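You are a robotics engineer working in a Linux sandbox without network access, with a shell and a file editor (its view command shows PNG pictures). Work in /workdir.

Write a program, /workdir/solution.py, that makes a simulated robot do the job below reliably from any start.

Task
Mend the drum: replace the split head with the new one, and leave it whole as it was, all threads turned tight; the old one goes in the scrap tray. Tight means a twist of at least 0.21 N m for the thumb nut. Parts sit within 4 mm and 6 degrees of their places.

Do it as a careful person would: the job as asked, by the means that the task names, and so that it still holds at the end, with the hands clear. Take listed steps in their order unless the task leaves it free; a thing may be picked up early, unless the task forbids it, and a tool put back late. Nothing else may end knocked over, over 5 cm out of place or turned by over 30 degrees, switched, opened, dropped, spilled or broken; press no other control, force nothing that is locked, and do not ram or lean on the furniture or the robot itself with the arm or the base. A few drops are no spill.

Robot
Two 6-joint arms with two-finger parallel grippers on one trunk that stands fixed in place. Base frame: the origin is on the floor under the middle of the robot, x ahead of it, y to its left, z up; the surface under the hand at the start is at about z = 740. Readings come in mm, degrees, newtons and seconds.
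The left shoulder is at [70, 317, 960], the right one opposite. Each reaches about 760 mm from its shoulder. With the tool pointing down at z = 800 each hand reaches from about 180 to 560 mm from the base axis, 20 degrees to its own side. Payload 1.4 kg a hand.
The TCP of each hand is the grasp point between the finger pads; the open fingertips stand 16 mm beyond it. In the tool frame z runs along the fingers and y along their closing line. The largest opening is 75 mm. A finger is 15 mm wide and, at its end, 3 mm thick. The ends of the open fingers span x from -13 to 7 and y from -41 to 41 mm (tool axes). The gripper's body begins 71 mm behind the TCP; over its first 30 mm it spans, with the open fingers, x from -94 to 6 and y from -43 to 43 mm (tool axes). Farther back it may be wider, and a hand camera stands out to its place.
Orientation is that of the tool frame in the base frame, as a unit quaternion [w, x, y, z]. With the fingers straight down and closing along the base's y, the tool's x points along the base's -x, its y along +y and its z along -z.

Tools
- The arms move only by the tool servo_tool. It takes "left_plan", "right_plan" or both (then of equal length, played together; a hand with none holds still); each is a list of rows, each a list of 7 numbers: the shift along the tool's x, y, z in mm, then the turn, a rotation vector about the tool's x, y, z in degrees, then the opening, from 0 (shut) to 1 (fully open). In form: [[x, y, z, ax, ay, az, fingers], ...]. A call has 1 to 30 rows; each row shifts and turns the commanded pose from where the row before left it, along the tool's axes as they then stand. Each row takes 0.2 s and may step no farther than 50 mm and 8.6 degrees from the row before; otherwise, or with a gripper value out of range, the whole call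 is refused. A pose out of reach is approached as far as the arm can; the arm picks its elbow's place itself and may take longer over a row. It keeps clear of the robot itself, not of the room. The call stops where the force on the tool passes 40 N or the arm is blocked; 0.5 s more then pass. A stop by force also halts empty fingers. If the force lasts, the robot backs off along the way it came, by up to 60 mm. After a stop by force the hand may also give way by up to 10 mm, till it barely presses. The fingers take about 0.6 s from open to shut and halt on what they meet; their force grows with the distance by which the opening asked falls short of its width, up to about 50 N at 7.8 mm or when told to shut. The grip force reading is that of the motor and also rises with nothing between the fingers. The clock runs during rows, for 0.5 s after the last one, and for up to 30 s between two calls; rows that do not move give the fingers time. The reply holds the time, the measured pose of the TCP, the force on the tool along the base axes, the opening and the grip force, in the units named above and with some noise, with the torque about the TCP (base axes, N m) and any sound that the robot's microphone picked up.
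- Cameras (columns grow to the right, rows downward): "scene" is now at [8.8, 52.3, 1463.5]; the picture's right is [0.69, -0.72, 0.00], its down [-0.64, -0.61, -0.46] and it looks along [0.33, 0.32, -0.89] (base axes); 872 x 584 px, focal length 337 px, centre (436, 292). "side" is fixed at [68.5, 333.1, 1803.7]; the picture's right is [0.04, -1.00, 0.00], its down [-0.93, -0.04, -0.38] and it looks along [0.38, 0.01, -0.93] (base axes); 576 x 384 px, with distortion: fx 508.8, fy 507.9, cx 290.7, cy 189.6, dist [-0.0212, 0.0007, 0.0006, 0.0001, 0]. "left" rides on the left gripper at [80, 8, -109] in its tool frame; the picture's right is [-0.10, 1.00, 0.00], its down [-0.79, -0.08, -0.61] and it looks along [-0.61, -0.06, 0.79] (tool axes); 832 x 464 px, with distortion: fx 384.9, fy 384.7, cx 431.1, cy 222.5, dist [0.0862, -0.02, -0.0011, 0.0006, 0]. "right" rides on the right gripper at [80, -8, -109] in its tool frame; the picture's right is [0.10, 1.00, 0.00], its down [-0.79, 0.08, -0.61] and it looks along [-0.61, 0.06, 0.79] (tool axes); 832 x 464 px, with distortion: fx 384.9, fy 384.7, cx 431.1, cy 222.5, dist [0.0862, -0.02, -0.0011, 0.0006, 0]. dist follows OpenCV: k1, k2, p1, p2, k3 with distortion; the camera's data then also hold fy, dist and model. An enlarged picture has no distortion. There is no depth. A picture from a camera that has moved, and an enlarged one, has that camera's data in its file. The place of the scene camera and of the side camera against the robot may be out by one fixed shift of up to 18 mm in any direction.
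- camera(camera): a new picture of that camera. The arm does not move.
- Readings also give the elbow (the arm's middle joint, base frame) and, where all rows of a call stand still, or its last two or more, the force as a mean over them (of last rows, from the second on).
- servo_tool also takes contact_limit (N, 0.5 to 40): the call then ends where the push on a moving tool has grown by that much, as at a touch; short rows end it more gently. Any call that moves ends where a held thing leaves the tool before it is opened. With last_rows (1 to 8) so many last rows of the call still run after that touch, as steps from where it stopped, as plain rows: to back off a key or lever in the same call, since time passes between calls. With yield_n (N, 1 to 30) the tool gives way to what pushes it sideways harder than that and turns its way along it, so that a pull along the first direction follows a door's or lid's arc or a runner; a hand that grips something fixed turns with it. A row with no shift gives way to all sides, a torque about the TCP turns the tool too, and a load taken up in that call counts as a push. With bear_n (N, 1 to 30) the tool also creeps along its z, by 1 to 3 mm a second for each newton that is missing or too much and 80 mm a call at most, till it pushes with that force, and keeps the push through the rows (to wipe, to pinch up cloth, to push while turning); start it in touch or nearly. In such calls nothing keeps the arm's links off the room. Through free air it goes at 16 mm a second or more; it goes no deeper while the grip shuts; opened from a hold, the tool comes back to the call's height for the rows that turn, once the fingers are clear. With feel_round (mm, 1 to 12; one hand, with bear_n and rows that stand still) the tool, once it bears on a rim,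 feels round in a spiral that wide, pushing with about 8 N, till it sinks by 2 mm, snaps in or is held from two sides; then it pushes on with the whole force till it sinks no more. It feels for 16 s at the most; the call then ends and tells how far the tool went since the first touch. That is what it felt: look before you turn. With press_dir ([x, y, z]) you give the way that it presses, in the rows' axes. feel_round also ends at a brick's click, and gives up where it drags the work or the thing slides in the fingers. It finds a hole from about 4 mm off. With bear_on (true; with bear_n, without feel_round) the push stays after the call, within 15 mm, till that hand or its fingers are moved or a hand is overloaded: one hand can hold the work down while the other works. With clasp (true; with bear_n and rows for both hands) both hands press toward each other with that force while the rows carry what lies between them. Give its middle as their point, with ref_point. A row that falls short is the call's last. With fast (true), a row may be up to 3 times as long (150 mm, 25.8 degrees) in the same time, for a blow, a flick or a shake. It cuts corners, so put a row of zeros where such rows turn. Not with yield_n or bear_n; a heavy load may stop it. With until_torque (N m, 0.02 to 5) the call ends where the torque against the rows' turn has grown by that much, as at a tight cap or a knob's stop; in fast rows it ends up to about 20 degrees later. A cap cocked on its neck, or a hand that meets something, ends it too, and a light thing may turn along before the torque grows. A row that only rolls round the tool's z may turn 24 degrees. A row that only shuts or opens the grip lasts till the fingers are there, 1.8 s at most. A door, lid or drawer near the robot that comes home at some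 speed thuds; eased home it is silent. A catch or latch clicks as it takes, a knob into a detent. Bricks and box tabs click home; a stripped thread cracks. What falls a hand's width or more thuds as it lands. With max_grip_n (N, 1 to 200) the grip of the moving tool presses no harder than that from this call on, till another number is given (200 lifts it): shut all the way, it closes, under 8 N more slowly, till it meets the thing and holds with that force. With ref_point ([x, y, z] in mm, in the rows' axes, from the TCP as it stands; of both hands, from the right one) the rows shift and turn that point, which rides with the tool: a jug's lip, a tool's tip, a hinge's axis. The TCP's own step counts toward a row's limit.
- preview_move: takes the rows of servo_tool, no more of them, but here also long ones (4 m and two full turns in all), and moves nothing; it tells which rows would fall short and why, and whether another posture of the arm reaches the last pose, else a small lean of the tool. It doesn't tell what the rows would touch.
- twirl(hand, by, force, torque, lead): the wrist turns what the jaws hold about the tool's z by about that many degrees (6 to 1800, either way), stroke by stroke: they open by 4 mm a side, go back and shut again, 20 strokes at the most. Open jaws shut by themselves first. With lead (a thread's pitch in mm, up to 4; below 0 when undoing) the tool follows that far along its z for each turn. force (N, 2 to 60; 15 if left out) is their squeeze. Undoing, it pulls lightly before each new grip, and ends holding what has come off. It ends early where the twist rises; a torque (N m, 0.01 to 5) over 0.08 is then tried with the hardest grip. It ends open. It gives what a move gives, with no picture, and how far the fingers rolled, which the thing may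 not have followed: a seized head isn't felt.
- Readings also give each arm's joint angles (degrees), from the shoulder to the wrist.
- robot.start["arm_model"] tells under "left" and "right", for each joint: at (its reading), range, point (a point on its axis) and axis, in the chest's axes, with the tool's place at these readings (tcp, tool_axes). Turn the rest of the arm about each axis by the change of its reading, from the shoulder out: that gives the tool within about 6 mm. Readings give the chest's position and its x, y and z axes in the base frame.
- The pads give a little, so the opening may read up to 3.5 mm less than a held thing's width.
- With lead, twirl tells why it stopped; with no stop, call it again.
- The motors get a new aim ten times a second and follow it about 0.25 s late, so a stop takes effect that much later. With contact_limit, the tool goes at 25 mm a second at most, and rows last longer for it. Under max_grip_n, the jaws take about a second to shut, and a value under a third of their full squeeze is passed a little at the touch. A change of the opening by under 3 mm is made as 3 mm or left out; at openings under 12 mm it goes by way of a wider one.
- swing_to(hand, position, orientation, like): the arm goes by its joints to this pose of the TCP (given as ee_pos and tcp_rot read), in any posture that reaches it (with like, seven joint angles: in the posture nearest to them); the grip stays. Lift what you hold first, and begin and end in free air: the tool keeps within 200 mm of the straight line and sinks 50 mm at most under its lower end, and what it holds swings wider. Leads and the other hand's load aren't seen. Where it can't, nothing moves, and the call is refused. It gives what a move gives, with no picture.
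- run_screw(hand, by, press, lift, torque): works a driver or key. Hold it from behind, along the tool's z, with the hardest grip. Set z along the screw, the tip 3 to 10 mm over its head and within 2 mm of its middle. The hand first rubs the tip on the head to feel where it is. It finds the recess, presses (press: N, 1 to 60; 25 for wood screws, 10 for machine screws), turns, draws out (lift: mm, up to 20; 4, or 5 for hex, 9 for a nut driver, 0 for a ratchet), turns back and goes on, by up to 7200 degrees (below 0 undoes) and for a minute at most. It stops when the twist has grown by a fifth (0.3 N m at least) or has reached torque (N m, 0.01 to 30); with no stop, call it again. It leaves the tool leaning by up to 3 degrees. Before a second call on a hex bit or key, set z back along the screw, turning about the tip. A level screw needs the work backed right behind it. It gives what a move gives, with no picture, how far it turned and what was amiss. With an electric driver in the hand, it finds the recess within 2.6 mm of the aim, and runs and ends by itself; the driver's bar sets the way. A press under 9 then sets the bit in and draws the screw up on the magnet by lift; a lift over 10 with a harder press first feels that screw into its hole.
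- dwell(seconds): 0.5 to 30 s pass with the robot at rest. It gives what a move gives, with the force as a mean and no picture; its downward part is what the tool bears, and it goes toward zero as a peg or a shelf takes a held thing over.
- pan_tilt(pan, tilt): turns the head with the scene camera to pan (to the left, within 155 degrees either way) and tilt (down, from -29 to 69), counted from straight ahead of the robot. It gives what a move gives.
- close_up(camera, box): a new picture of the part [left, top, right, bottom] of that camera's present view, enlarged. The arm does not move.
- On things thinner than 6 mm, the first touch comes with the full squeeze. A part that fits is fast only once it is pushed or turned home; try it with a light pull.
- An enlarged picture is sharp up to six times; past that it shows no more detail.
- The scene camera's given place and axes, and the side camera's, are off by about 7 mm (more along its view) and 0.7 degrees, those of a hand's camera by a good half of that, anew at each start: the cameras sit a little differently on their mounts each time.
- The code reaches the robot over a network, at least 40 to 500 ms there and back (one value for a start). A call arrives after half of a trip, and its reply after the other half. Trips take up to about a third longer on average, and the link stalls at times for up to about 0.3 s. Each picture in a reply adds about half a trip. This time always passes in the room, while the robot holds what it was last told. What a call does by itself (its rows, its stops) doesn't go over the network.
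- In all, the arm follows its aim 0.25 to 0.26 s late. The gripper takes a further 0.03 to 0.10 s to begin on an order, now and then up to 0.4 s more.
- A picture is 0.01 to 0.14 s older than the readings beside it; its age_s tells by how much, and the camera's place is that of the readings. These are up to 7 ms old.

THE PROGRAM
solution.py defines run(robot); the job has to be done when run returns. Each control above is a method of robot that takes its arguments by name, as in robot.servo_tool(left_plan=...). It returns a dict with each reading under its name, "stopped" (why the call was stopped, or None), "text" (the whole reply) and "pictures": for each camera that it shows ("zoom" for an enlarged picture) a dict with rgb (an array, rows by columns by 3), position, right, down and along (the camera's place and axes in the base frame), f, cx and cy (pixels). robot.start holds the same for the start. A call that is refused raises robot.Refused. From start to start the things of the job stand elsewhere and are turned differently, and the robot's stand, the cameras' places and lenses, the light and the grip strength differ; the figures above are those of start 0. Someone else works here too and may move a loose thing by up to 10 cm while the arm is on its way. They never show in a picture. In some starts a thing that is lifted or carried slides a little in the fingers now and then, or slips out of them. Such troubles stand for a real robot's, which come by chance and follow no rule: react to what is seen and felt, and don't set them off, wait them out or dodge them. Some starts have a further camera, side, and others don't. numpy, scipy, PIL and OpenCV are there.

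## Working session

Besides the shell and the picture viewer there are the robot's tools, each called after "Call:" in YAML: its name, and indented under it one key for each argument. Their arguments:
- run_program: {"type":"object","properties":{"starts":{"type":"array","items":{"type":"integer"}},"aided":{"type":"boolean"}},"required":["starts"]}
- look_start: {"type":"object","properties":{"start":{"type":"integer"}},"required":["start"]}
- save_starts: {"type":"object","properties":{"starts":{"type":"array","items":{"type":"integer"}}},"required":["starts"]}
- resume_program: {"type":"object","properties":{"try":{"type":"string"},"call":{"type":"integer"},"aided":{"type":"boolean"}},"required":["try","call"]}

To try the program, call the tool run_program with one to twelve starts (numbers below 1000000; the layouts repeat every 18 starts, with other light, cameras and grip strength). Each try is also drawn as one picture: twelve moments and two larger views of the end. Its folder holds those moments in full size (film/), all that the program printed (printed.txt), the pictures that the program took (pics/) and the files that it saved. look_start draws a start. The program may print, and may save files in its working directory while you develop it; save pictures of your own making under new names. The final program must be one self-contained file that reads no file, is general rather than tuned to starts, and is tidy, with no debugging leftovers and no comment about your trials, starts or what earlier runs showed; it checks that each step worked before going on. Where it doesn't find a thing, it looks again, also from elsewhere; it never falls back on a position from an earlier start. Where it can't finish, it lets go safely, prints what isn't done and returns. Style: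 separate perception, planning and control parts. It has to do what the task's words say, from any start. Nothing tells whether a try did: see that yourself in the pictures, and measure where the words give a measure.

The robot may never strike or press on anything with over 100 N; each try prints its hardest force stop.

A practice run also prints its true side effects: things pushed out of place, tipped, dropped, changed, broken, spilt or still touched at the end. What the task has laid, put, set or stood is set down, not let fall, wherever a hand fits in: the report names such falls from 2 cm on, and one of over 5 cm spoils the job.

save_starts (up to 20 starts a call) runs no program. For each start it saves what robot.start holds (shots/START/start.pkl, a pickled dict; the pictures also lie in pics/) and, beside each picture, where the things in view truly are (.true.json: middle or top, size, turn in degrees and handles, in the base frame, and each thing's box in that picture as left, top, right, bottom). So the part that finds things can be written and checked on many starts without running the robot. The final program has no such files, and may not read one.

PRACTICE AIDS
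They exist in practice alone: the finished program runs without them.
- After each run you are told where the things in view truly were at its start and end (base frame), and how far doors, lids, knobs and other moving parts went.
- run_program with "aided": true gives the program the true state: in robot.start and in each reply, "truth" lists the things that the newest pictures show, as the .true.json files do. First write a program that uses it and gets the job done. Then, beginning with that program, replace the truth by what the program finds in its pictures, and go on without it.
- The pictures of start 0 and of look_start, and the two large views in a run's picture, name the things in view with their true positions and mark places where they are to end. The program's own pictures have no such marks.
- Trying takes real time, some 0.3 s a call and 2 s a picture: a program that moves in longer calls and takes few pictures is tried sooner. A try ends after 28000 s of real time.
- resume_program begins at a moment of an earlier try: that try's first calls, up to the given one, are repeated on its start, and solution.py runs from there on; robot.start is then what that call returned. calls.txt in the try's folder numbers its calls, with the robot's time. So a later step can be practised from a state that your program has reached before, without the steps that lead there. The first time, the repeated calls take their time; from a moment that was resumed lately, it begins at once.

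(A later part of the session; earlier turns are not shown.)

```bash
cd /workdir && cat src/20_shapes.py src/27_fallen.py
```

```text
# ======================================================================================
# Perception: the shapes of the parts
# ======================================================================================

TABLE = 740.0
PLATE = np.array([(-60, -410, 870), (152, 410, 895.0)])  # corners of the robot's shoulder plate
ROD_CIRCLE, ROD_TOP = 99.0, 86.0
HEAD_SEAT, HOOP_SEAT, NUT_SEAT = 60.8, 68.8, 71.8       # undersides of the parts above the table
SHELL_RADIUS, SHELL_TOP = 76.0, 74.8
HEAD_RADIUS, HEAD_HEIGHT = 84.5, 16.0
HOOP_WALL, HOOP_HEIGHT, EAR_REACH = 82.6, 24.0, 109.0
NUT_HEIGHT, KNOB_RADIUS, KNOB_FOOT = 37.2, 14.1, 23.3
NUT_LYING = 72.0                                        # tilt of a nut that lies on its side
THREAD = 6.5                                            # mm, and so turns, from a nut's seat to where it comes free
NEW_HEAD_LEVEL = 31.0                                   # underside of the new head on its rest
TRAY_HALF, TRAY_FLOOR, TRAY_HEIGHT = 115.0, 4.0, 30.0
LEAFLET_HEIGHT = 270.0
DRUM_CIRCLES = ((84, 0), (84, 5), (84.5, HEAD_SEAT), (84.5, HEAD_SEAT + 8), (79, HEAD_SEAT + 8), (78.9, HEAD_SEAT + 16))
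QUARTERS = [turn(z=90 * i) for i in range(4)]
RING_TILTS = {0: 1, 8: 6, 16: 12, 24: 16, 32: 20, 40: 24}   # ways to lie: a tilt, and in how many directions it is tried


class Group:
    """Shapes that move as one; the muted ones only hide the others."""

    def __init__(self, parts, muted=()):
        self.parts, self.muted = list(parts), list(muted)

    def edges(self, eye):
        return np.vstack([moved_rows(T, shape.edges(apply(inv(T), eye))) for shape, T in self.parts])

    def hides(self, P, eye):
        hidden = np.zeros(len(P), bool)
        for shape, T in self.parts + self.muted:
            hidden |= shape.hides(apply(inv(T), P), apply(inv(T), eye))
        return hidden


class Nut:
    """Thumb nut; the origin is the middle of the barrel's open end."""

    radius, height = KNOB_RADIUS, NUT_HEIGHT
    rim = np.vstack([circle(r, z, 12)[:, :3] for r, z in ((6.6, 0), (KNOB_RADIUS, KNOB_FOOT), (KNOB_RADIUS, NUT_HEIGHT - 1))])
    tilts, spins = {0: 1, 40: 8, NUT_LYING: 16, 100: 8, 135: 8, 180: 1}, (0,)
    likely, sure = 0.36, 0.52   # shares of its edges that must match: where it is expected, and anywhere else

    def edges(self, eye):
        r = KNOB_RADIUS
        knob = [(r - 1, KNOB_FOOT), (r, KNOB_FOOT + 1), (r, NUT_HEIGHT - 2.1), (r - 2.1, NUT_HEIGHT)]
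        barrel = outline([(6.6, 0), (6.6, KNOB_FOOT)], eye, 0.8, ends=(True, False))
        apart = ~behind_cylinder(barrel[:, :3], eye, r + 1, KNOB_FOOT - 0.5, NUT_HEIGHT)
        return np.vstack([outline(knob, eye, 1.5, dark=1), barrel[apart]])

    def hides(self, P, eye):
        return (behind_cylinder(P, eye, 13.2, KNOB_FOOT + 0.5, NUT_HEIGHT - 1.5)
                | behind_cylinder(P, eye, 6.2, 0.3, KNOB_FOOT))


class RodTip:
    """The end of a rod that stands out over the hoop; the origin is the middle of its flat top."""

    def edges(self, eye):
        return np.vstack([outline([(2.95, -13), (2.95, -1.1), (2, 0)], eye, 0.5, ends=(False, False)),
                          circle(2, 0, 0.3)])

    def hides(self, P, eye):
        return np.zeros(len(P), bool)


class Hoop:
    """Hoop with four ears; the origin is the middle of its underside."""

    radius, height = EAR_REACH - 8, HOOP_HEIGHT
    rim = np.vstack([circle(89, 0, 25)[:, :3], [EAR_REACH * direction(90 * i) for i in range(4)]])
    tilts, spins = RING_TILTS, range(0, 90, 6)
    likely, sure = 0.3, 0.35

    def __init__(self):
        ear = polyline([(89, -10, 3), (109, -10, 3), (109, 10, 3), (89, 10, 3)])
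        self.rows = np.vstack([circle(81.1, HOOP_HEIGHT, dark=(1, 0)),
                               circle(84.1, HOOP_HEIGHT, dark=(-1, 0)),
                               circle(89, 3, 5), circle(89, 0, 5),
                               *(moved_rows(T, ear) for T in QUARTERS)])

    def edges(self, eye):
        return self.rows

    def hides(self, P, eye):
        hidden = np.zeros(len(P), bool)
        for r, z0, z1 in ((81.6, 0, 23.5), (83.6, 0, 23.5), (86, 0.4, 2.6), (88.4, 0.4, 2.6)):
            hidden |= behind_cylinder(P, eye, r, z0, z1, hollow=True)
        for T in QUARTERS:
            hidden |= behind_box(apply(T, P), apply(T, eye), (85, -9.6, 0.4), (108.6, 9.6, 2.6))
        return hidden


class Head:
    """Drum head: a film over a ring; the origin is the middle of the ring's underside."""

    radius, height, rim = HEAD_RADIUS, HEAD_HEIGHT, circle(HEAD_RADIUS, 0, 25)[:, :3]
    tilts, spins = RING_TILTS, (0,)
    likely, sure = 0.3, 0.35

    def __init__(self):
        self.rows = np.vstack([circle(78.9, HEAD_HEIGHT, dark=(1, -1)),
                               circle(HEAD_RADIUS, 8, 4), circle(HEAD_RADIUS, 0, 4)])

    def edges(self, eye):
        """Seen edge-on, the far side of the film could be taken for the near side of the ring, so it is left out."""
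        edge_on = abs(eye[2] - HEAD_HEIGHT / 2) < 0.15 * np.hypot(*eye[:2])
        return self.rows[self.rows[:, :2] @ eye[:2] > HEAD_RADIUS ** 2] if edge_on else self.rows

    def hides(self, P, eye):
        return behind_cylinder(P, eye, 78.4, 1, HEAD_HEIGHT - 0.3) | behind_cylinder(P, eye, 84, 0.3, 7.7)


class Shell:
    """Drum shell with its foot, lugs and rods; the origin is on the table under its middle."""

    radius, height = ROD_CIRCLE + KNOB_RADIUS, NUT_SEAT + NUT_HEIGHT

    def edges(self, eye):
        rows = [circle(84, 0, 5, dark=(-1, 0))]
        for T in QUARTERS:
            at = T @ shift(ROD_CIRCLE)
            rows.append(moved_rows(at, outline([(3, 46), (3, ROD_TOP)], apply(inv(at), eye), ends=(False, True))))
        return np.vstack(rows)

    def hides(self, P, eye):
        hidden = behind_cylinder(P, eye, 75.5, 0, 74.5) | behind_cylinder(P, eye, 83.5, 0.3, 5)
        for T in QUARTERS:
            hidden |= behind_box(apply(T, P), apply(T, eye), (76, -6.5, 24), (105, 6.5, 44))
        return hidden


class Tray:
    """Square tray; the origin is on the table under its middle."""

    radius, height = 1.42 * TRAY_HALF, TRAY_HEIGHT

    def __init__(self):
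        def square(half, z):
            return [moved_rows(T, polyline([(half, -half, z), (half, half, z)], 5)) for T in QUARTERS]
        self.rows = np.vstack(square(TRAY_HALF, TRAY_HEIGHT) + square(TRAY_HALF, 0) + square(TRAY_HALF - 5, TRAY_FLOOR))

    def edges(self, eye):
        return self.rows

    def hides(self, P, eye):
        lo, hi = (TRAY_HALF - 4.5, 0.5 - TRAY_HALF, 0.3), (TRAY_HALF - 0.5, TRAY_HALF - 0.5, TRAY_HEIGHT - 0.5)
        return np.any([behind_box(apply(T, P), apply(T, eye), lo, hi) for T in QUARTERS], 0)


class Fingers:
    """Both fingers at an opening, in the tool's frame."""

    SECTIONS = ((16, -5, 2.7), (1.5, -18, 5.2), (-11, -27, 7.4), (-48, -62, 22.4), (-62, -94, 22.8))  # z, -x end, thickness

    def __init__(self, width):
        self.half = width / 2

    def edges(self, eye):
        rows = []
        for s in (-1, 1):
            back = [(6, s * (self.half + t), z) for z, _, t in self.SECTIONS[:4]]
            face = [(x, s * self.half, z) for z, x in ((16, 6), (16, -5), (1.5, -18))]
            rows += [polyline(back, 1.0, dark=(0, -s, 0)), polyline(face, 1.5, dark=(0, s, 0)),
                     polyline([(6, s * self.half, 16), back[0]], 0.4, dark=(0, 0, -1))]
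        return np.vstack(rows)

    def hides(self, P, eye):
        return np.zeros(len(P), bool)

    def hulls(self):
        """Convex pieces that together hold the fingers and the gripper's body."""
        out = [np.array([(x, y, z) for x in (6, -94) for y in (-62, 62) for z in (-61, -85)], float)]
        for s in (-1, 1):
            corners = [[(x, s * (self.half + y), z) for x in (6, x0) for y in (0, t)] for z, x0, t in self.SECTIONS]
            out += [np.array(a + b, float) for a, b in zip(corners[:-1], corners[1:])]
        return out


class Block:
    """An upright cylinder that is only kept clear of."""

    def __init__(self, radius, height):
        self.radius, self.height = radius, height


def middle_of(shape, T):
    return apply(T, shape.height / 2 * UP)


def rested(shape, T, z):
    """A part's pose, raised or lowered until its lowest point is at a height."""
    return shift(z=z - apply(T, shape.rim)[:, 2].min()) @ T


def nut_at_rest(T):
    """How a nut comes to stand or lie on the table when it is let go in a pose."""
    if tilt_of(T) > 20:
        tilt = NUT_LYING if tilt_of(T) < 125 else 180
        T = upright(*apply(T, KNOB_FOOT * UP), heading(T[:, 2])) @ turn(y=tilt) @ shift(z=-KNOB_FOOT)
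    return rested(NUT, T, TABLE)


def rod_pose(i, height=0.0):
    return QUARTERS[i] @ shift(ROD_CIRCLE, 0, height)


NUT, ROD_TIP, HOOP, HEAD, BARE_SHELL, TRAY = Nut(), RodTip(), Hoop(), Head(), Shell(), Tray()
NUTS = ("first nut", "second nut", "third nut", "fourth nut")
SHAPES = {"drum": BARE_SHELL, "tray": TRAY, "old head": HEAD, "new head": HEAD, "hoop": HOOP, **dict.fromkeys(NUTS, NUT),
          "rest": Block(71, NEW_HEAD_LEVEL + HEAD_HEIGHT), "hoop's place": Block(HOOP.radius, HOOP.height)}
SEATS = {"old head": shift(z=HEAD_SEAT), "new head": shift(z=HEAD_SEAT), "hoop": shift(z=HOOP_SEAT),
         **{name: rod_pose(i, NUT_SEAT) for i, name in enumerate(NUTS)}}
AS_FOUND = {name: T for name, T in SEATS.items() if name != "new head"}


def near_seat(name, T):
    """Whether a part with this pose in the drum's frame (None: unseen) is on its rod, on the shell or over the rods."""
    if T is None:
        return False
    off = T[:3, 3] - SEATS[name][:3, 3]
    if name in NUTS:
        return np.hypot(*off[:2]) < 5 and off[2] < THREAD + 5
    return np.linalg.norm(off) < (5 if name == "hoop" else 28) and tilt_of(T) < (3 if name == "hoop" else 16)


def on_seat(name, T):
    """Whether a part with this pose in the drum's frame (None: unseen) sits in its place."""
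    return T is not None and np.linalg.norm(T[:3, 3] - SEATS[name][:3, 3]) < 5 and (name in NUTS or tilt_of(T) < 2.3)


def drum_shape(fitted, muted=()):
    """The shell with the parts that are on it, given as their poses by name."""
    parts = [(BARE_SHELL, np.eye(4))] + [(SHAPES[name], T) for name, T in fitted.items()]
    return Group([part for part in parts if part[0] not in muted], [part for part in parts if part[0] in muted])


# ======================================================================================
# Perception: parts that have fallen or been moved
# ======================================================================================

class FallenSearch:
    """Searches one picture for a part that may lie in any way, on any of a few levels.
    ground(point) is the level at a point, and vacant(point) tells whether the part can have its middle there."""

    LEVELS = (2.0, NEW_HEAD_LEVEL, HEAD_SEAT + 14)

    def __init__(self, pic, camera, shape, ground, vacant, others):
        self.pic, self.camera, self.shape = pic, camera, shape
        self.ground, self.vacant, self.others = ground, vacant, others
        self.attitudes = [rested(shape, turn(z=360 * k / count) @ turn(y=tilt) @ shift(z=-shape.height / 2), 0)
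                          for tilt, count in shape.tilts.items() for k in range(count)]

    def guesses(self, near, radius):
        """(score, pose) for each attitude where its edges match best within a radius of a point, the best first."""
        eye, back, out = self.camera[:3, 3], inv(self.camera), []
        scale = self.pic.f[0] / np.linalg.norm(near - eye)
        cell = int(np.clip(max(2.5 * scale, radius * scale / 40), 2, 8))
        for attitude, level in itertools.product(self.attitudes, self.LEVELS):
            height = TABLE + level + middle_of(self.shape, attitude)[2]
            at = eye + (near - eye) * (height - eye[2]) / (near[2] - eye[2])
            if level > 5 and max(self.ground(at + radius * s * direction(a)) for a in range(0, 360, 30) for s in (0, 0.5, 1)) < level - 8:
                continue
            T = shift(at[0], at[1], TABLE + level) @ attitude
            for score, count, S in best_shifts(self.pic, self.shape, back @ T, radius * scale, cell, ()):
                ray = middle_of(self.shape, self.camera @ S) - eye
                middle = eye + ray * (height - eye[2]) / ray[2]
                if ray[2] < 0 and (level < 5 or abs(self.ground(middle) - level) < 8) and self.vacant(middle):
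                    out.append((score - 0.2 * count, shift(*(middle - at)) @ T))
        return sorted(out, key=lambda guess: -guess[0])

    def refined(self, T, reaches):
        """(fit, pose); the part may turn about its middle, and rise by a small share of its size."""
        middle = shift(*middle_of(self.shape, T))
        prior, tipping = inv(self.camera) @ middle, 2 if abs(T[2, 2]) > 0.999 else 8
        sigma = [10, 10, 3 + self.shape.radius / 8, tipping, tipping, 10]
        fit = refine(self.pic, Group([(self.shape, inv(middle) @ T)]), prior, prior, np.diag(1 / np.square(sigma)),
                     reaches, self.others)
        return fit, self.camera @ fit.T @ inv(middle) @ T

    def best(self, near, radius, hints=()):
        """The best (fit, pose) within a radius of a point; hints are poses that are worth trying."""
        def strongest(fits):
            return max(fits, key=lambda pair: pair[0].evidence, default=(Fit(np.eye(4)), np.eye(4)))

        places = []
        for _, T in self.guesses(near, radius):
            middle = middle_of(self.shape, T)
            if len(places) < 3 and all(np.linalg.norm(middle - place) > 30 for place in places):
                places.append(middle)
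        starts = [*hints, *(T for place in places for _, T in self.guesses(place, 25)[:12])]
        _, T = strongest([self.refined(T, (10, 7, 5, 3, 3)) for T in starts])
        _, T = strongest([self.refined(T @ turn(z=spin), (8, 5, 3, 3)) for spin in self.shape.spins])
        return strongest([self.refined(shift(*(k * self.shape.radius / 6 * unit(T[:3, 3] - self.camera[:3, 3]))) @ T, (6, 4, 3, 3))
                          for k in (0, -1, 1, -2, 2)])
```

```bash
cd /workdir && cat src/40_world.py src/60_eyes.py
```

```text
# ======================================================================================
# Planning: what stands where, and how far an arm keeps from it
# ======================================================================================

PARKED = np.array([75.0, -17, 15, 72, 0, 0])            # of the left arm; the right one is its mirror image
HAND_CAMERA = (80, 0, -112)                             # in the tool's frame


def corner_distance(beside, above):
    """Signed distance from a prism, given the distances from its side and from its end."""
    return np.hypot(np.maximum(beside, 0), np.maximum(above, 0)) + np.minimum(np.maximum(beside, above), 0)


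def body_clearance(balls):
    """The gap between each ball (x, y, z, radius) and the room that the robot keeps free round its plate and trunk."""
    x, y, z, radius = np.moveaxis(balls, -1, 0)
    plate = corner_distance(np.maximum(x - PLATE[1, 0], np.abs(y) - PLATE[1, 1]), np.maximum(z - PLATE[1, 2], PLATE[0, 2] - z))
    return np.minimum(plate - 14, np.hypot(x, y) - 90) - radius


class World:
    """All that is known of the table and the parts. A part is fitted to the drum, stands somewhere, is held or is lost."""

    def __init__(self):
        self.estimator = Estimator()
        self.table = self.leaflet = None                    # top views of the distance to the edge of each
        self.surveyed = None                                # where the drum stood in those top views
        self.fitted = dict(AS_FOUND)                        # name: pose in the drum's frame
        self.standing = {}                                  # name: pose in the frame of its place on the table
        self.lost = {}                                      # name: pose at which it was last known
        self.just_found = set()                             # parts that were lost, and that no hand has come to since
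        self.missed = []                                    # tool poses of the pinches tried since a nut was last lifted
        self.touched = False                                # whether a hand was at the drum since it was last seen

    def place(self, name, height=0.0):
        return self.estimator.place(name, height)

    def pose(self, name):
        if name in self.fitted:
            return self.place("drum") @ self.fitted[name]
        return self.place(name) @ self.standing.get(name, np.eye(4))

    def stand(self, name, T, sigma=(3, 3, 2)):
        self.estimator.put(name, T, sigma)
        self.standing[name] = inv(self.place(name)) @ T

    def toppled(self, name):
        return name in self.standing and tilt_of(self.standing[name]) > 0.1

    def stands_on(self, name, level):
        return name in self.standing and not self.toppled(name) and abs(self.standing[name][2, 3] - level) < 1

    def remove(self, name):
        self.fitted.pop(name, None)
        self.standing.pop(name, None)

    def lose(self, name, T):
        self.remove(name)
        self.lost[name] = T

    def touch(self):
        self.estimator.doubt("drum", 2, 1)
        self.touched = True

    def rod(self, i, height=0.0, drum="drum"):
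        return (self.place(drum) @ rod_pose(i, height))[:3, 3]

    def astray(self):
        """The drum's pose against the place where it belongs."""
        return inv(self.place("home")) @ self.place("drum")

    def share_astray(self):
        """How much of its leeway the drum has used up."""
        T = self.astray()
        return np.hypot(np.hypot(*T[:2, 3]) / 50, heading(T[:, 0]) / 30)

    def on_map(self, P):
        return P - self.place("survey")[:3, 3] + self.surveyed

    def ground(self, point):
        """The height at which a part that is let go over a point comes to lie."""
        if flat_distance(point, self.place("drum")[:3, 3]) < HEAD_RADIUS:
            return HEAD_SEAT + HEAD_HEIGHT
        if "rest" in self.standing and flat_distance(point, self.place("rest")[:3, 3]) < 35:
            return NEW_HEAD_LEVEL
        return TRAY_FLOOR if np.abs(apply(inv(self.place("tray")), point)[:2]).max() < TRAY_HALF else 0.0

    def lay(self, name, T):
        """Note a part that was found at a pose; one that lies about level on the ground is taken to do so exactly."""
        level = self.ground(T[:3, 3])
        flat = tilt_of(T) < (25 if name in NUTS else 3.5) and abs(T[2, 3] - TABLE - level) < 9 and level < HEAD_SEAT
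        self.stand(name, levelled(T, TABLE + level) if flat else T)

    def vacant(self, name, middle):
        """Whether a lost part can have its middle at a point: off the leaflet, and not in the place of a like part."""
        like = [other for other in (*self.standing, *(set(self.fitted) & set(NUTS)))
                if other != name and not isinstance(SHAPES[other], Block) and (other in NUTS) == (name in NUTS)]
        return (TopView.lookup(self.leaflet, self.on_map(middle)) > 0
                and all(np.linalg.norm(middle_of(SHAPES[other], self.pose(other)) - middle) > 24 for other in like))

    def possible(self, name, T):
        """Whether a lost part can lie at a pose: in a vacant place, and neither in the table nor in the shell."""
        x, y, z = apply(inv(self.place("drum")) @ T, SHAPES[name].rim).T
        gap = np.minimum(z, corner_distance(np.hypot(x, y) - SHELL_RADIUS, z - SHELL_TOP))
        return gap.min() > -15 and self.vacant(name, middle_of(SHAPES[name], T))

    def cylinders(self):
        """(name, foot, radius, height) of upright cylinders that hold the round things."""
        middle, hoop_on = self.place("drum")[:3, 3], "hoop" in self.fitted
        out = [("drum", middle, HEAD_RADIUS, HEAD_SEAT + HEAD_HEIGHT)]
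        out += [("hoop's wall", middle, HEAD_RADIUS, HOOP_SEAT + HOOP_HEIGHT)] * hoop_on
        for i, nut in enumerate(NUTS):
            foot = self.rod(i)
            out += [("lug", foot, 10, 46), (f"rod {i}", foot, 4, ROD_TOP)] + [("ear", foot, 13, NUT_SEAT)] * hoop_on
            if nut in self.fitted:
                out.append((f"knob {i}", foot, KNOB_RADIUS, self.fitted[nut][2, 3] + NUT_HEIGHT))
        for name in self.standing:
            shape, T = SHAPES[name], self.pose(name)
            middle, cos, sin = middle_of(shape, T), abs(T[2, 2]), np.hypot(*T[:2, 2])
            out.append((name, middle * [1, 1, 0] + TABLE * UP, shape.radius + sin * shape.height / 4,
                        middle[2] - TABLE + cos * shape.height / 2 + sin * shape.radius))
        return out

    def clearance(self, balls, ignore=()):
        """The gap between each ball (x, y, z, radius) and the nearest obstacle."""
        def prism(side, top):
            return corner_distance(side, P[..., 2] - top)

        P = balls[..., :3]
        gap = P[..., 2] - (-np.inf if "table" in ignore else TABLE)
        if self.leaflet is not None:
            gap = np.minimum(gap, prism(TopView.lookup(self.leaflet, self.on_map(P)), TABLE + LEAFLET_HEIGHT) - 15)
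        if "tray" in self.estimator.slots and "tray" not in ignore:
            wall = np.abs(np.abs(apply(inv(self.place("tray")), P)[..., :2]).max(-1) - TRAY_HALF + 2.5) - 2.5
            gap = np.minimum(gap, prism(wall, TABLE + TRAY_HEIGHT))
        for name, foot, radius, height in self.cylinders() if "drum" in self.estimator.slots else []:
            if name not in ignore:
                side = np.hypot(P[..., 0] - foot[0], P[..., 1] - foot[1]) - radius
                gap = np.minimum(gap, prism(np.abs(side + 2) - 2 if name == "hoop's wall" else side, TABLE + height))
        return gap - balls[..., 3]


def hand_balls(width):
    """Balls (x, y, z, radius) in the tool's frame that stand for the fingers, the gripper and its camera."""
    levels, backs, thick = np.array(Fingers.SECTIONS)[::-1].T
    balls = []
    for z in (16, 9, 2, -5, -11, -18, -26, -36, -48, -62):
        back, side = np.interp(z, levels, backs), width / 2 + np.interp(z, levels, thick)
        balls += [(x, y, z, 0) for x in np.linspace(back, 6, int((6 - back) / 16) + 2) for y in (-side, side)]
        balls += [(back, y, z, 0) for y in (-side / 3, side / 3) if z < -15]
    balls += [(x, y, z, 0) for x in (-94, -44, 6) for y in (-44, 0, 44) for z in (-71, -101)]
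    return np.array(balls + [(-44, 0, -125, 38), (-44, 0, -160, 38), (30, 0, -135, 18), (*HAND_CAMERA, 31)], float)


def rim_balls(shape, T):
    return np.column_stack([apply(T, shape.rim), np.zeros(len(shape.rim))])


class Reach:
    """Which poses one arm can take and how clear of everything it then is."""

    HAND = np.array([(-4, 0, 2, 16), (-12, 0, -20, 26), (-28, 0, -46, 40), (-44, 0, -88, 62), (-44, 0, -135, 48),
                     (30, 0, -130, 28), (*HAND_CAMERA, 35)], float)

    def __init__(self, world, side, kin):
        self.world, self.side, self.kin = world, side, kin
        self.load = np.zeros((0, 4))                        # balls of a held thing in the tool's frame
        self.other_arm = np.zeros((0, 4))

    def holding(self, balls=()):
        """This arm as it would be with another load, or with none."""
        other = copy.copy(self)
        other.load = np.reshape(balls, (-1, 4))
        return other

    def joints(self, T):
        return self.world.estimator.joints(self.side, T)

    def tool(self, q):
        return self.world.estimator.tool(self.side, q)

    def balls(self, q, width, as_read=False):
        """Balls in the base frame for the hand, its load and the forearm, at rows of joint values."""
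        T = self.kin.forward(q) if as_read else self.tool(q)
        hand = np.vstack([hand_balls(width), self.load])
        _, elbow, first, wrist = self.kin.frames(q)[0]
        links = np.stack([wrist, first, (2 * first + elbow) / 3, (first + 2 * elbow) / 3, elbow], -2)
        P = np.concatenate([hand[:, :3] @ np.swapaxes(T[..., :3, :3], -1, -2) + T[..., None, :3, 3], links], -2)
        radii = np.broadcast_to(np.r_[hand[:, 3], 44, 44, 40, 40, 45], P.shape[:-1])
        return np.concatenate([P, radii[..., None]], -1)

    def bulk(self, q):
        """(centres, radii) of balls that fill the whole arm, for what it hides from the scene camera."""
        T, points = self.tool(q), self.kin.frames(q)[0]
        hand = self.HAND[:, :3] @ np.swapaxes(T[..., :3, :3], -1, -2) + T[..., None, :3, 3]
        links = [np.linspace(a, b, n, axis=-2) for a, b, n in zip(points[:-1], points[1:], (6, 7, 3))]
        return np.concatenate([hand, *links], -2), np.r_[self.HAND[:, 3], np.full(16, 44)]

    def hidden_share(self, poses, points, eye):
        """For each tool pose, the share of some points that the arm hides from an eye."""
        centres, radii = self.bulk(self.joints(np.asarray(poses)))
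        rays = (eye - points) / np.linalg.norm(eye - points, axis=-1, keepdims=True)
        beside = np.linalg.norm(np.cross(centres[..., None, :] - points, rays), axis=-1)
        return (beside < radii[:, None]).any(-2).mean(-1)

    def room(self, q, width, ignore=(), margin=3.0):
        """Least gap for each row of joint values; far below zero where they are out of reach."""
        q = np.asarray(q)
        gaps = np.full(q.shape[:-1], -999.0)
        ok = self.kin.margin(q) > margin
        if ok.any():
            balls = self.balls(q[ok], width)
            gap = np.minimum(self.world.clearance(balls, ignore), body_clearance(self.balls(q[ok], width, as_read=True)))
            for x in self.other_arm:
                gap = np.minimum(gap, np.linalg.norm(balls[..., :3] - x[:3], axis=-1) - balls[..., 3] - x[3])
            hand, upper_arm = balls[:, :-5], np.linspace(self.kin.base, balls[:, -1, :3], 4)[:3, :, None]
            own = np.linalg.norm(hand[..., :3] - upper_arm, axis=-1).min(0) - hand[..., 3] - 50
            gaps[ok] = np.minimum(gap.min(-1), own.min(-1))
        return gaps

    def ease(self, poses, width, ignore=()):
        """How freely the arm takes each tool pose: its gap to things and to its joints' limits, 15 at the most."""
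        q = self.joints(np.asarray(poses))
        return np.minimum(np.minimum(self.room(q, width, ignore), self.kin.margin(q) - 2), 15)

    def goes_plainly(self, start, goal):
        """Whether the shut hand gets from one pose to another without a detour."""
        return Router(self, *self.joints(np.array([start, goal])), 0, 10).plain() is not None

    def route(self, start, goal, width):
        """Joint values to pass through on a clear way from start to goal; None if no way is found."""
        for gap in (32.0, 20.0, 10.0, 3.0):
            router = Router(self, start, goal, width, gap)
            stops = router.plain() if gap > 20 else router.find()
            note('   route', stops and len(stops) - 2, gap)  #DBG
            if stops:
                return stops[1:]
        return None


class Router:
    """Finds a way in joint space that keeps a gap to everything; near its ends it may be as close as they are."""

    WEIGHTS = np.array([1, 1, 1, 0.5, 0.5, 0.35])

    def __init__(self, reach, start, goal, width, gap):
        self.reach, self.kin, self.width, self.gap = reach, reach.kin, width, gap
        self.ends = np.array([start, goal])
        self.end_rooms = reach.room(self.ends, width, margin=-20)
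        self.end_places = self.kin.forward(self.ends)[:, :3, 3]
        self.margin = min(self.kin.margin(self.ends).min() - 1, 2)

    def clear(self, q):
        away = np.linalg.norm(self.kin.forward(q)[..., None, :3, 3] - self.end_places, axis=-1)
        need = np.minimum((self.end_rooms - 3 + 0.2 * away).min(-1), self.gap)
        return self.reach.room(q, self.width, margin=self.margin) >= need

    def passable(self, *stops):
        return all(self.clear(np.linspace(a, b, int(np.abs(b - a).max() / 2.5) + 6)).all() for a, b in zip(stops[:-1], stops[1:]))

    def lifted(self, q, rise):
        T = self.kin.forward(q)
        inward = -direction(heading(T[:3, 3] - self.kin.base))
        for pull in (0, 40, 80, 140, -40, -80) if rise else ():
            high = self.kin.inverse(shift(*(rise * UP + pull * inward)) @ T)
            if self.kin.margin(high) > 2:
                return [high]
        return []

    def plain(self):
        """A way up, across and down; None if none of these is clear."""
        start, goal = self.ends
        for a, b in sorted(itertools.product((0, 40, 90, 160), repeat=2), key=sum):
            stops = [start, *self.lifted(start, a), *self.lifted(goal, b), goal]
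            if self.passable(*stops):
                return stops
        return None

    def find(self):
        return self.plain() or self.shortened(self.search())

    def search(self):
        """Grow a random tree of ways from each end until the two meet."""
        rng = np.random.default_rng(0)
        trees = [[[end]] + [[end, q] for q in self.lifted(end, 40) if self.passable(end, q)] for end in self.ends]

        def nearest(tree, targets):
            gaps = np.linalg.norm((targets[:, None] - [way[-1] for way in tree]) * self.WEIGHTS, axis=-1)
            return [tree[k] for k in gaps.argmin(1)], gaps.min(1)

        for _ in range(60):
            noise = rng.normal(0, (25, 35, 35, 12, 15, 60), (40, 6)) * rng.random((40, 1))
            noise[:, 3] -= noise[:, 1] + noise[:, 2]
            targets = self.ends[0] + rng.random((40, 1)) * (self.ends[1] - self.ends[0]) + noise
            for tree in trees:
                ways, gaps = nearest(tree, targets)
                tips = np.array([way[-1] for way in ways])
                steps = np.linspace(tips, tips + (targets - tips) * np.minimum(12 / gaps, 1)[:, None], 7)[1:]
                tree += [way + [q] for way, q, ok in zip(ways, steps[-1], self.clear(steps).all(0)) if ok]
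            ways, gaps = nearest(trees[1], np.array([way[-1] for way in trees[0][-60:]]))
            for k in np.argsort(gaps)[:3]:
                first, second = trees[0][-60:][k], ways[k]
                if self.passable(first[-1], second[-1]):
                    return first + second[::-1]
        return None

    def shortened(self, stops):
        if stops is None:
            return None
        out, k = [stops[0]], 0
        while k < len(stops) - 1:
            k = next((j for j in range(len(stops) - 1, k + 1, -1) if self.passable(stops[k], stops[j])), k + 1)
            out.append(stops[k])
        return out


# ======================================================================================
# Perception in action: the cameras keep the world up to date
# ======================================================================================

class Eyes:
    """Takes pictures with the scene camera or a hand's camera, the viewer, and measures things in them."""

    DOUBTS = ((0.4, 0.2, 0.2), (6, 5, 0.27), (40, 15, 0.3))     # a thing's move in mm and degrees; support needed
    ROD_DOUBTS = ((0, 0, 0.3), (2, 5, 0.42), (3, 18, 0.42))     # the same for the drum's turn, which only its rods show
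    LOOSE = np.array([1.5, 1.5, 0.3, 0.2, 0.2, 0.7])            # play of the head and the hoop on the shell
    COARSE = np.array([2, 2, 6, 0.5, 0.5, 0.5])                 # error of a fit of the tray, whose walls are thick
    SLIP = {NUT: ((3, 0.8, 3, 2.5, 4, 0.1), PINCH), HOOP: ((3, 0.5, 2, 2, 3, 1.5), PINCH),
            HEAD: ((3, 0.7, 3, 4, 0.1, 2), TIPS)}               # how a held part may shift, and about which point

    def __init__(self, world, scene, arms):
        self.world, self.estimator, self.scene, self.arms = world, world.estimator, scene, arms

    def view(self, viewer, centre=None, radius=0.0):
        """A picture without the robot's own parts, enlarged round a ball if one is given."""
        box = None
        if centre is not None:
            if viewer is self.scene:
                viewer.face(centre)
            box = viewer.lens.box_round(apply(inv(self.estimator.camera(viewer)), centre), radius)
        pic = viewer.picture(box)
        for arm in self.arms if viewer is self.scene else ():
            centres, radii = arm.reach.bulk(arm.q)
            pic.block_balls(apply(inv(self.estimator.camera(viewer)), centres), radii)
        return pic

    def view_of(self, viewer, name, margin=25.0):
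        shape = SHAPES[name]
        if viewer is not self.scene:
            return self.view(viewer)
        return self.view(viewer, middle_of(shape, self.world.pose(name)), shape.radius + margin)

    def _in_the_way(self, viewer, name):
        """(shape, pose in the camera's frame) of what may hide a thing."""
        back, world = inv(self.estimator.camera(viewer)), self.world
        others = [(SHAPES[arm.load], back @ arm.tool @ arm.load_pose) for arm in self.arms if arm.load not in (None, name)]
        return others + [(drum_shape(world.fitted), back @ world.place("drum"))] * (name != "drum")

    def _hide_other_knobs(self, viewer, pic, name):
        world, back = self.world, inv(self.estimator.camera(viewer))
        knobs = [apply(back @ world.pose(other), (NUT_HEIGHT - 7) * UP) for other in NUTS
                 if other != name and (other in world.fitted or other in world.standing)]
        pic.block_balls(knobs, np.full(len(knobs), KNOB_RADIUS + 4))

    def _mute_drum(self, viewer, pic):
        """Take the round edges of the drum and its head out of a picture, since they look like the hoop's."""
        drum = inv(self.estimator.camera(viewer)) @ self.world.place("drum")
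        points = np.vstack([circle(radius, z, 1.0)[:, :3] for radius, z in DRUM_CIRCLES])
        pic.mute(apply(drum, points[~drum_shape(self.world.fitted).hides(points, inv(drum)[:3, 3])]), 1.3)

    def _measure(self, viewer, pic, name, shape, noise, doubts):
        """Fit a level thing, allowing for ever larger moves until it is found well, and take the result in."""
        estimator, level = self.estimator, self.world.pose(name)[2, 3] - TABLE
        others, before = self._in_the_way(viewer, name), estimator.P
        best, after = None, before
        for mm, degrees, least in doubts:
            estimator.P = before.copy()
            estimator.doubt(name, mm, degrees)
            fit = locate(pic, shape, *estimator.expect(viewer, name, level, noise), others)
            seen(self, viewer, name, pic, shape, fit, others, mm, level, noise)  #DBG
            if fit.holds(least) and fit.found > 12 + mm + 1.5 * degrees and (best is None or fit.merit > 1.15 * best.merit):
                best, after = fit, estimator.P
            if best and best.support > 0.36:
                break
        estimator.P = after
        if best:
            estimator.observe(viewer, name, level, noise, best)
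        return best is not None

    def _measure_toppled(self, viewer, pic, name):
        shape, T, camera = SHAPES[name], self.world.pose(name), self.estimator.camera(viewer)
        middle = shift(*middle_of(shape, T))
        centred, others = Group([(shape, inv(middle) @ T)]), self._in_the_way(viewer, name)
        fit = locate(pic, centred, inv(camera) @ middle, np.diag(np.square([6, 6, 3 + shape.radius / 20, 5, 5, 7])), others)
        T = camera @ fit.T @ inv(middle) @ T
        fallen(name, pic, fit, T, camera, others)  #DBG
        return self._accept(name, fit, T, shape.likely)

    def _accept(self, name, fit, T, least):
        good = fit.holds(least) and fit.count > (50 if name in NUTS else 140) and self.world.possible(name, T)
        if good:
            self.world.lay(name, T)
        return good

    def _measure_drum(self, viewer, pic, doubts):
        """First as a whole, then by its rods and nuts alone. A drum that has moved untouched has a new home."""
        world, before = self.world, self.world.astray()
        if not self._measure(viewer, pic, "drum", drum_shape(world.fitted), viewer.NOISE + self.LOOSE, doubts):
            return False
        if flat_distance(before[:3, 3], world.astray()[:3, 3]) > 20:
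            pic = self.view_of(viewer, "drum")
            self._measure(viewer, pic, "drum", drum_shape(world.fitted), viewer.NOISE + self.LOOSE, ((10, 15, 0.3),))
        self._measure(viewer, pic, "drum", drum_shape(world.fitted, muted=(HEAD, HOOP)), viewer.NOISE, self.ROD_DOUBTS)
        if not world.touched and flat_distance(before[:3, 3], world.astray()[:3, 3]) > 20:
            self.estimator.mark("home", "drum")
        world.touched = False
        return True

    def look(self, viewer, name, pic=None, doubts=DOUBTS):
        """Measure where a thing stands; returns whether it was seen. A part that may topple must fit well."""
        pic = pic or self.view_of(viewer, name)
        if name == "drum":
            return self._measure_drum(viewer, pic, doubts)
        if name in NUTS:
            self._hide_other_knobs(viewer, pic, name)
        if self.world.toppled(name):
            return self._measure_toppled(viewer, pic, name)
        if name in AS_FOUND:
            doubts = [(mm, degrees, SHAPES[name].likely) for mm, degrees, _ in doubts[:2]]
        return self._measure(viewer, pic, name, SHAPES[name], viewer.NOISE + self.COARSE * (name == "tray"), doubts)

    def search(self, viewer, name, near, radius):
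        """Find a part that may lie in any way within a radius of a point; returns whether it was seen."""
        shape, world, hints = SHAPES[name], self.world, []
        for radius in (radius, 25):
            pic = self.view(viewer, near, max(radius + shape.radius + 15, 75 * (viewer is not self.scene)))
            self._hide_other_knobs(viewer, pic, name)
            camera, others = self.estimator.camera(viewer), self._in_the_way(viewer, name)
            if name == "hoop":
                self._mute_drum(viewer, pic)
            search = FallenSearch(pic, camera, shape, world.ground, lambda middle: world.vacant(name, middle), others)
            fit, T = search.best(near, radius, hints)
            fallen(name, pic, fit, T, camera, others)  #DBG
            if not fit.holds(0.2):
                break
            near, hints = middle_of(shape, T), [T]
        return self._accept(name, fit, T, shape.sure)

    def confirm(self, arm, name):
        """Measure a thing that the hand has come to; it must still be about where it was.
        One that a search has just found may be out of sight behind the hand."""
        before, just_found = inv(arm.tool) @ self.world.pose(name), name in self.world.just_found
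        self.world.just_found.discard(name)
        if not (self.look(arm, name) or self.look(self.scene, name) or just_found):
            if name in AS_FOUND:
                self.world.lose(name, self.world.pose(name))
            raise Mishap(f"the {name} is not seen where it was")
        if flat_distance((arm.tool @ before)[:3, 3], self.world.pose(name)[:3, 3]) > 20:
            raise Mishap(f"the {name} has moved")

    def check_load(self, arm, pic=None):
        """Measure how the held part sits between the fingers; it must still be there."""
        shape, (sigma, pivot) = SHAPES[arm.load], self.SLIP[SHAPES[arm.load]]
        if not arm.gripping:
            raise Mishap(f"the {arm.load} is not between the fingers")
        if pic is None:
            pic = self.view(arm, middle_of(NUT, arm.tool @ arm.load_pose), 52) if shape is NUT else self.view(arm)
        centred = Group([(shape, shift(*-pivot) @ arm.load_pose)])
        fit = locate_held(pic, centred, inv(arm.mount) @ shift(*pivot), sigma)
        held(self, arm, pic, centred, fit, pivot)  #DBG
        if fit.holds(0.33):
            arm.hold(arm.load, arm.mount @ fit.T @ shift(*-pivot) @ arm.load_pose)

    def sight(self, arm):
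        """Measure the held part against the drum in one picture from the scene camera; returns whether it could."""
        pic = self.view(self.scene, self.world.place("drum", 75)[:3, 3], 135)
        self.look(self.scene, "drum", pic, self.DOUBTS[:2])
        camera = self.estimator.camera(self.scene)
        guess, others = inv(camera) @ arm.tool @ arm.load_pose, self._in_the_way(self.scene, arm.load)
        fit = locate_held(pic, SHAPES[arm.load], guess, (4, 4, 2, 2, 2, 2), others)
        if arm.load == "hoop":
            fit = best_spin(pic, HOOP, fit, (2, 2, 1, 1, 1, 2), others)
        sighted(self, arm, pic, guess, fit, others)  #DBG
        if fit.holds(0.3):
            arm.hold(arm.load, inv(arm.tool) @ camera @ fit.T)
        return fit.holds(0.3)

    def rod_tip(self, arm, i):
        """Where the tip of a rod is, from a picture that also shows the nut which the hand holds over it."""
        tip = self.world.rod(i, ROD_TOP)
        pic = self.view(arm, tip + 28 * UP, 42)
        self.check_load(arm, pic)
        guess, others = inv(arm.camera) @ shift(*tip), [(NUT, inv(arm.mount) @ arm.load_pose)]
        fit = locate(pic, ROD_TIP, guess, np.diag(np.square([2, 2, 0.3, 1.5, 1.5, 0.1])), others)
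        note('   tip', Logged.count, 'sup %.2f n %d' % (fit.support, fit.count), (arm.camera @ fit.T)[:3, 3] - tip)  #DBG
        overlay('t', pic, ROD_TIP, fit.T, others)  #DBG
        return (arm.camera @ fit.T)[:3, 3] if fit.holds(0.5) else tip

    def fitted_pose(self, viewer, name):
        """The pose in the drum's frame of a part that should sit on the drum; None if it is not seen there."""
        world = self.world
        pic = self.view_of(viewer, "drum")
        self.look(viewer, "drum", pic)
        drum = inv(self.estimator.camera(viewer)) @ world.place("drum")
        others = [(drum_shape({other: T for other, T in world.fitted.items() if other != name}), drum)]
        fit = locate_held(pic, SHAPES[name], drum @ world.fitted.get(name, SEATS[name]), (5, 5, 4, 3, 3, 1.5), others)
        note(' fitted', name, Logged.count, 'sup %.2f n %d' % (fit.support, fit.count), untwist(inv(drum @ SEATS[name]) @ fit.T))  #DBG
        overlay('f', pic, SHAPES[name], fit.T, others)  #DBG
        return inv(drum) @ fit.T if fit.holds(0.3) else None
```

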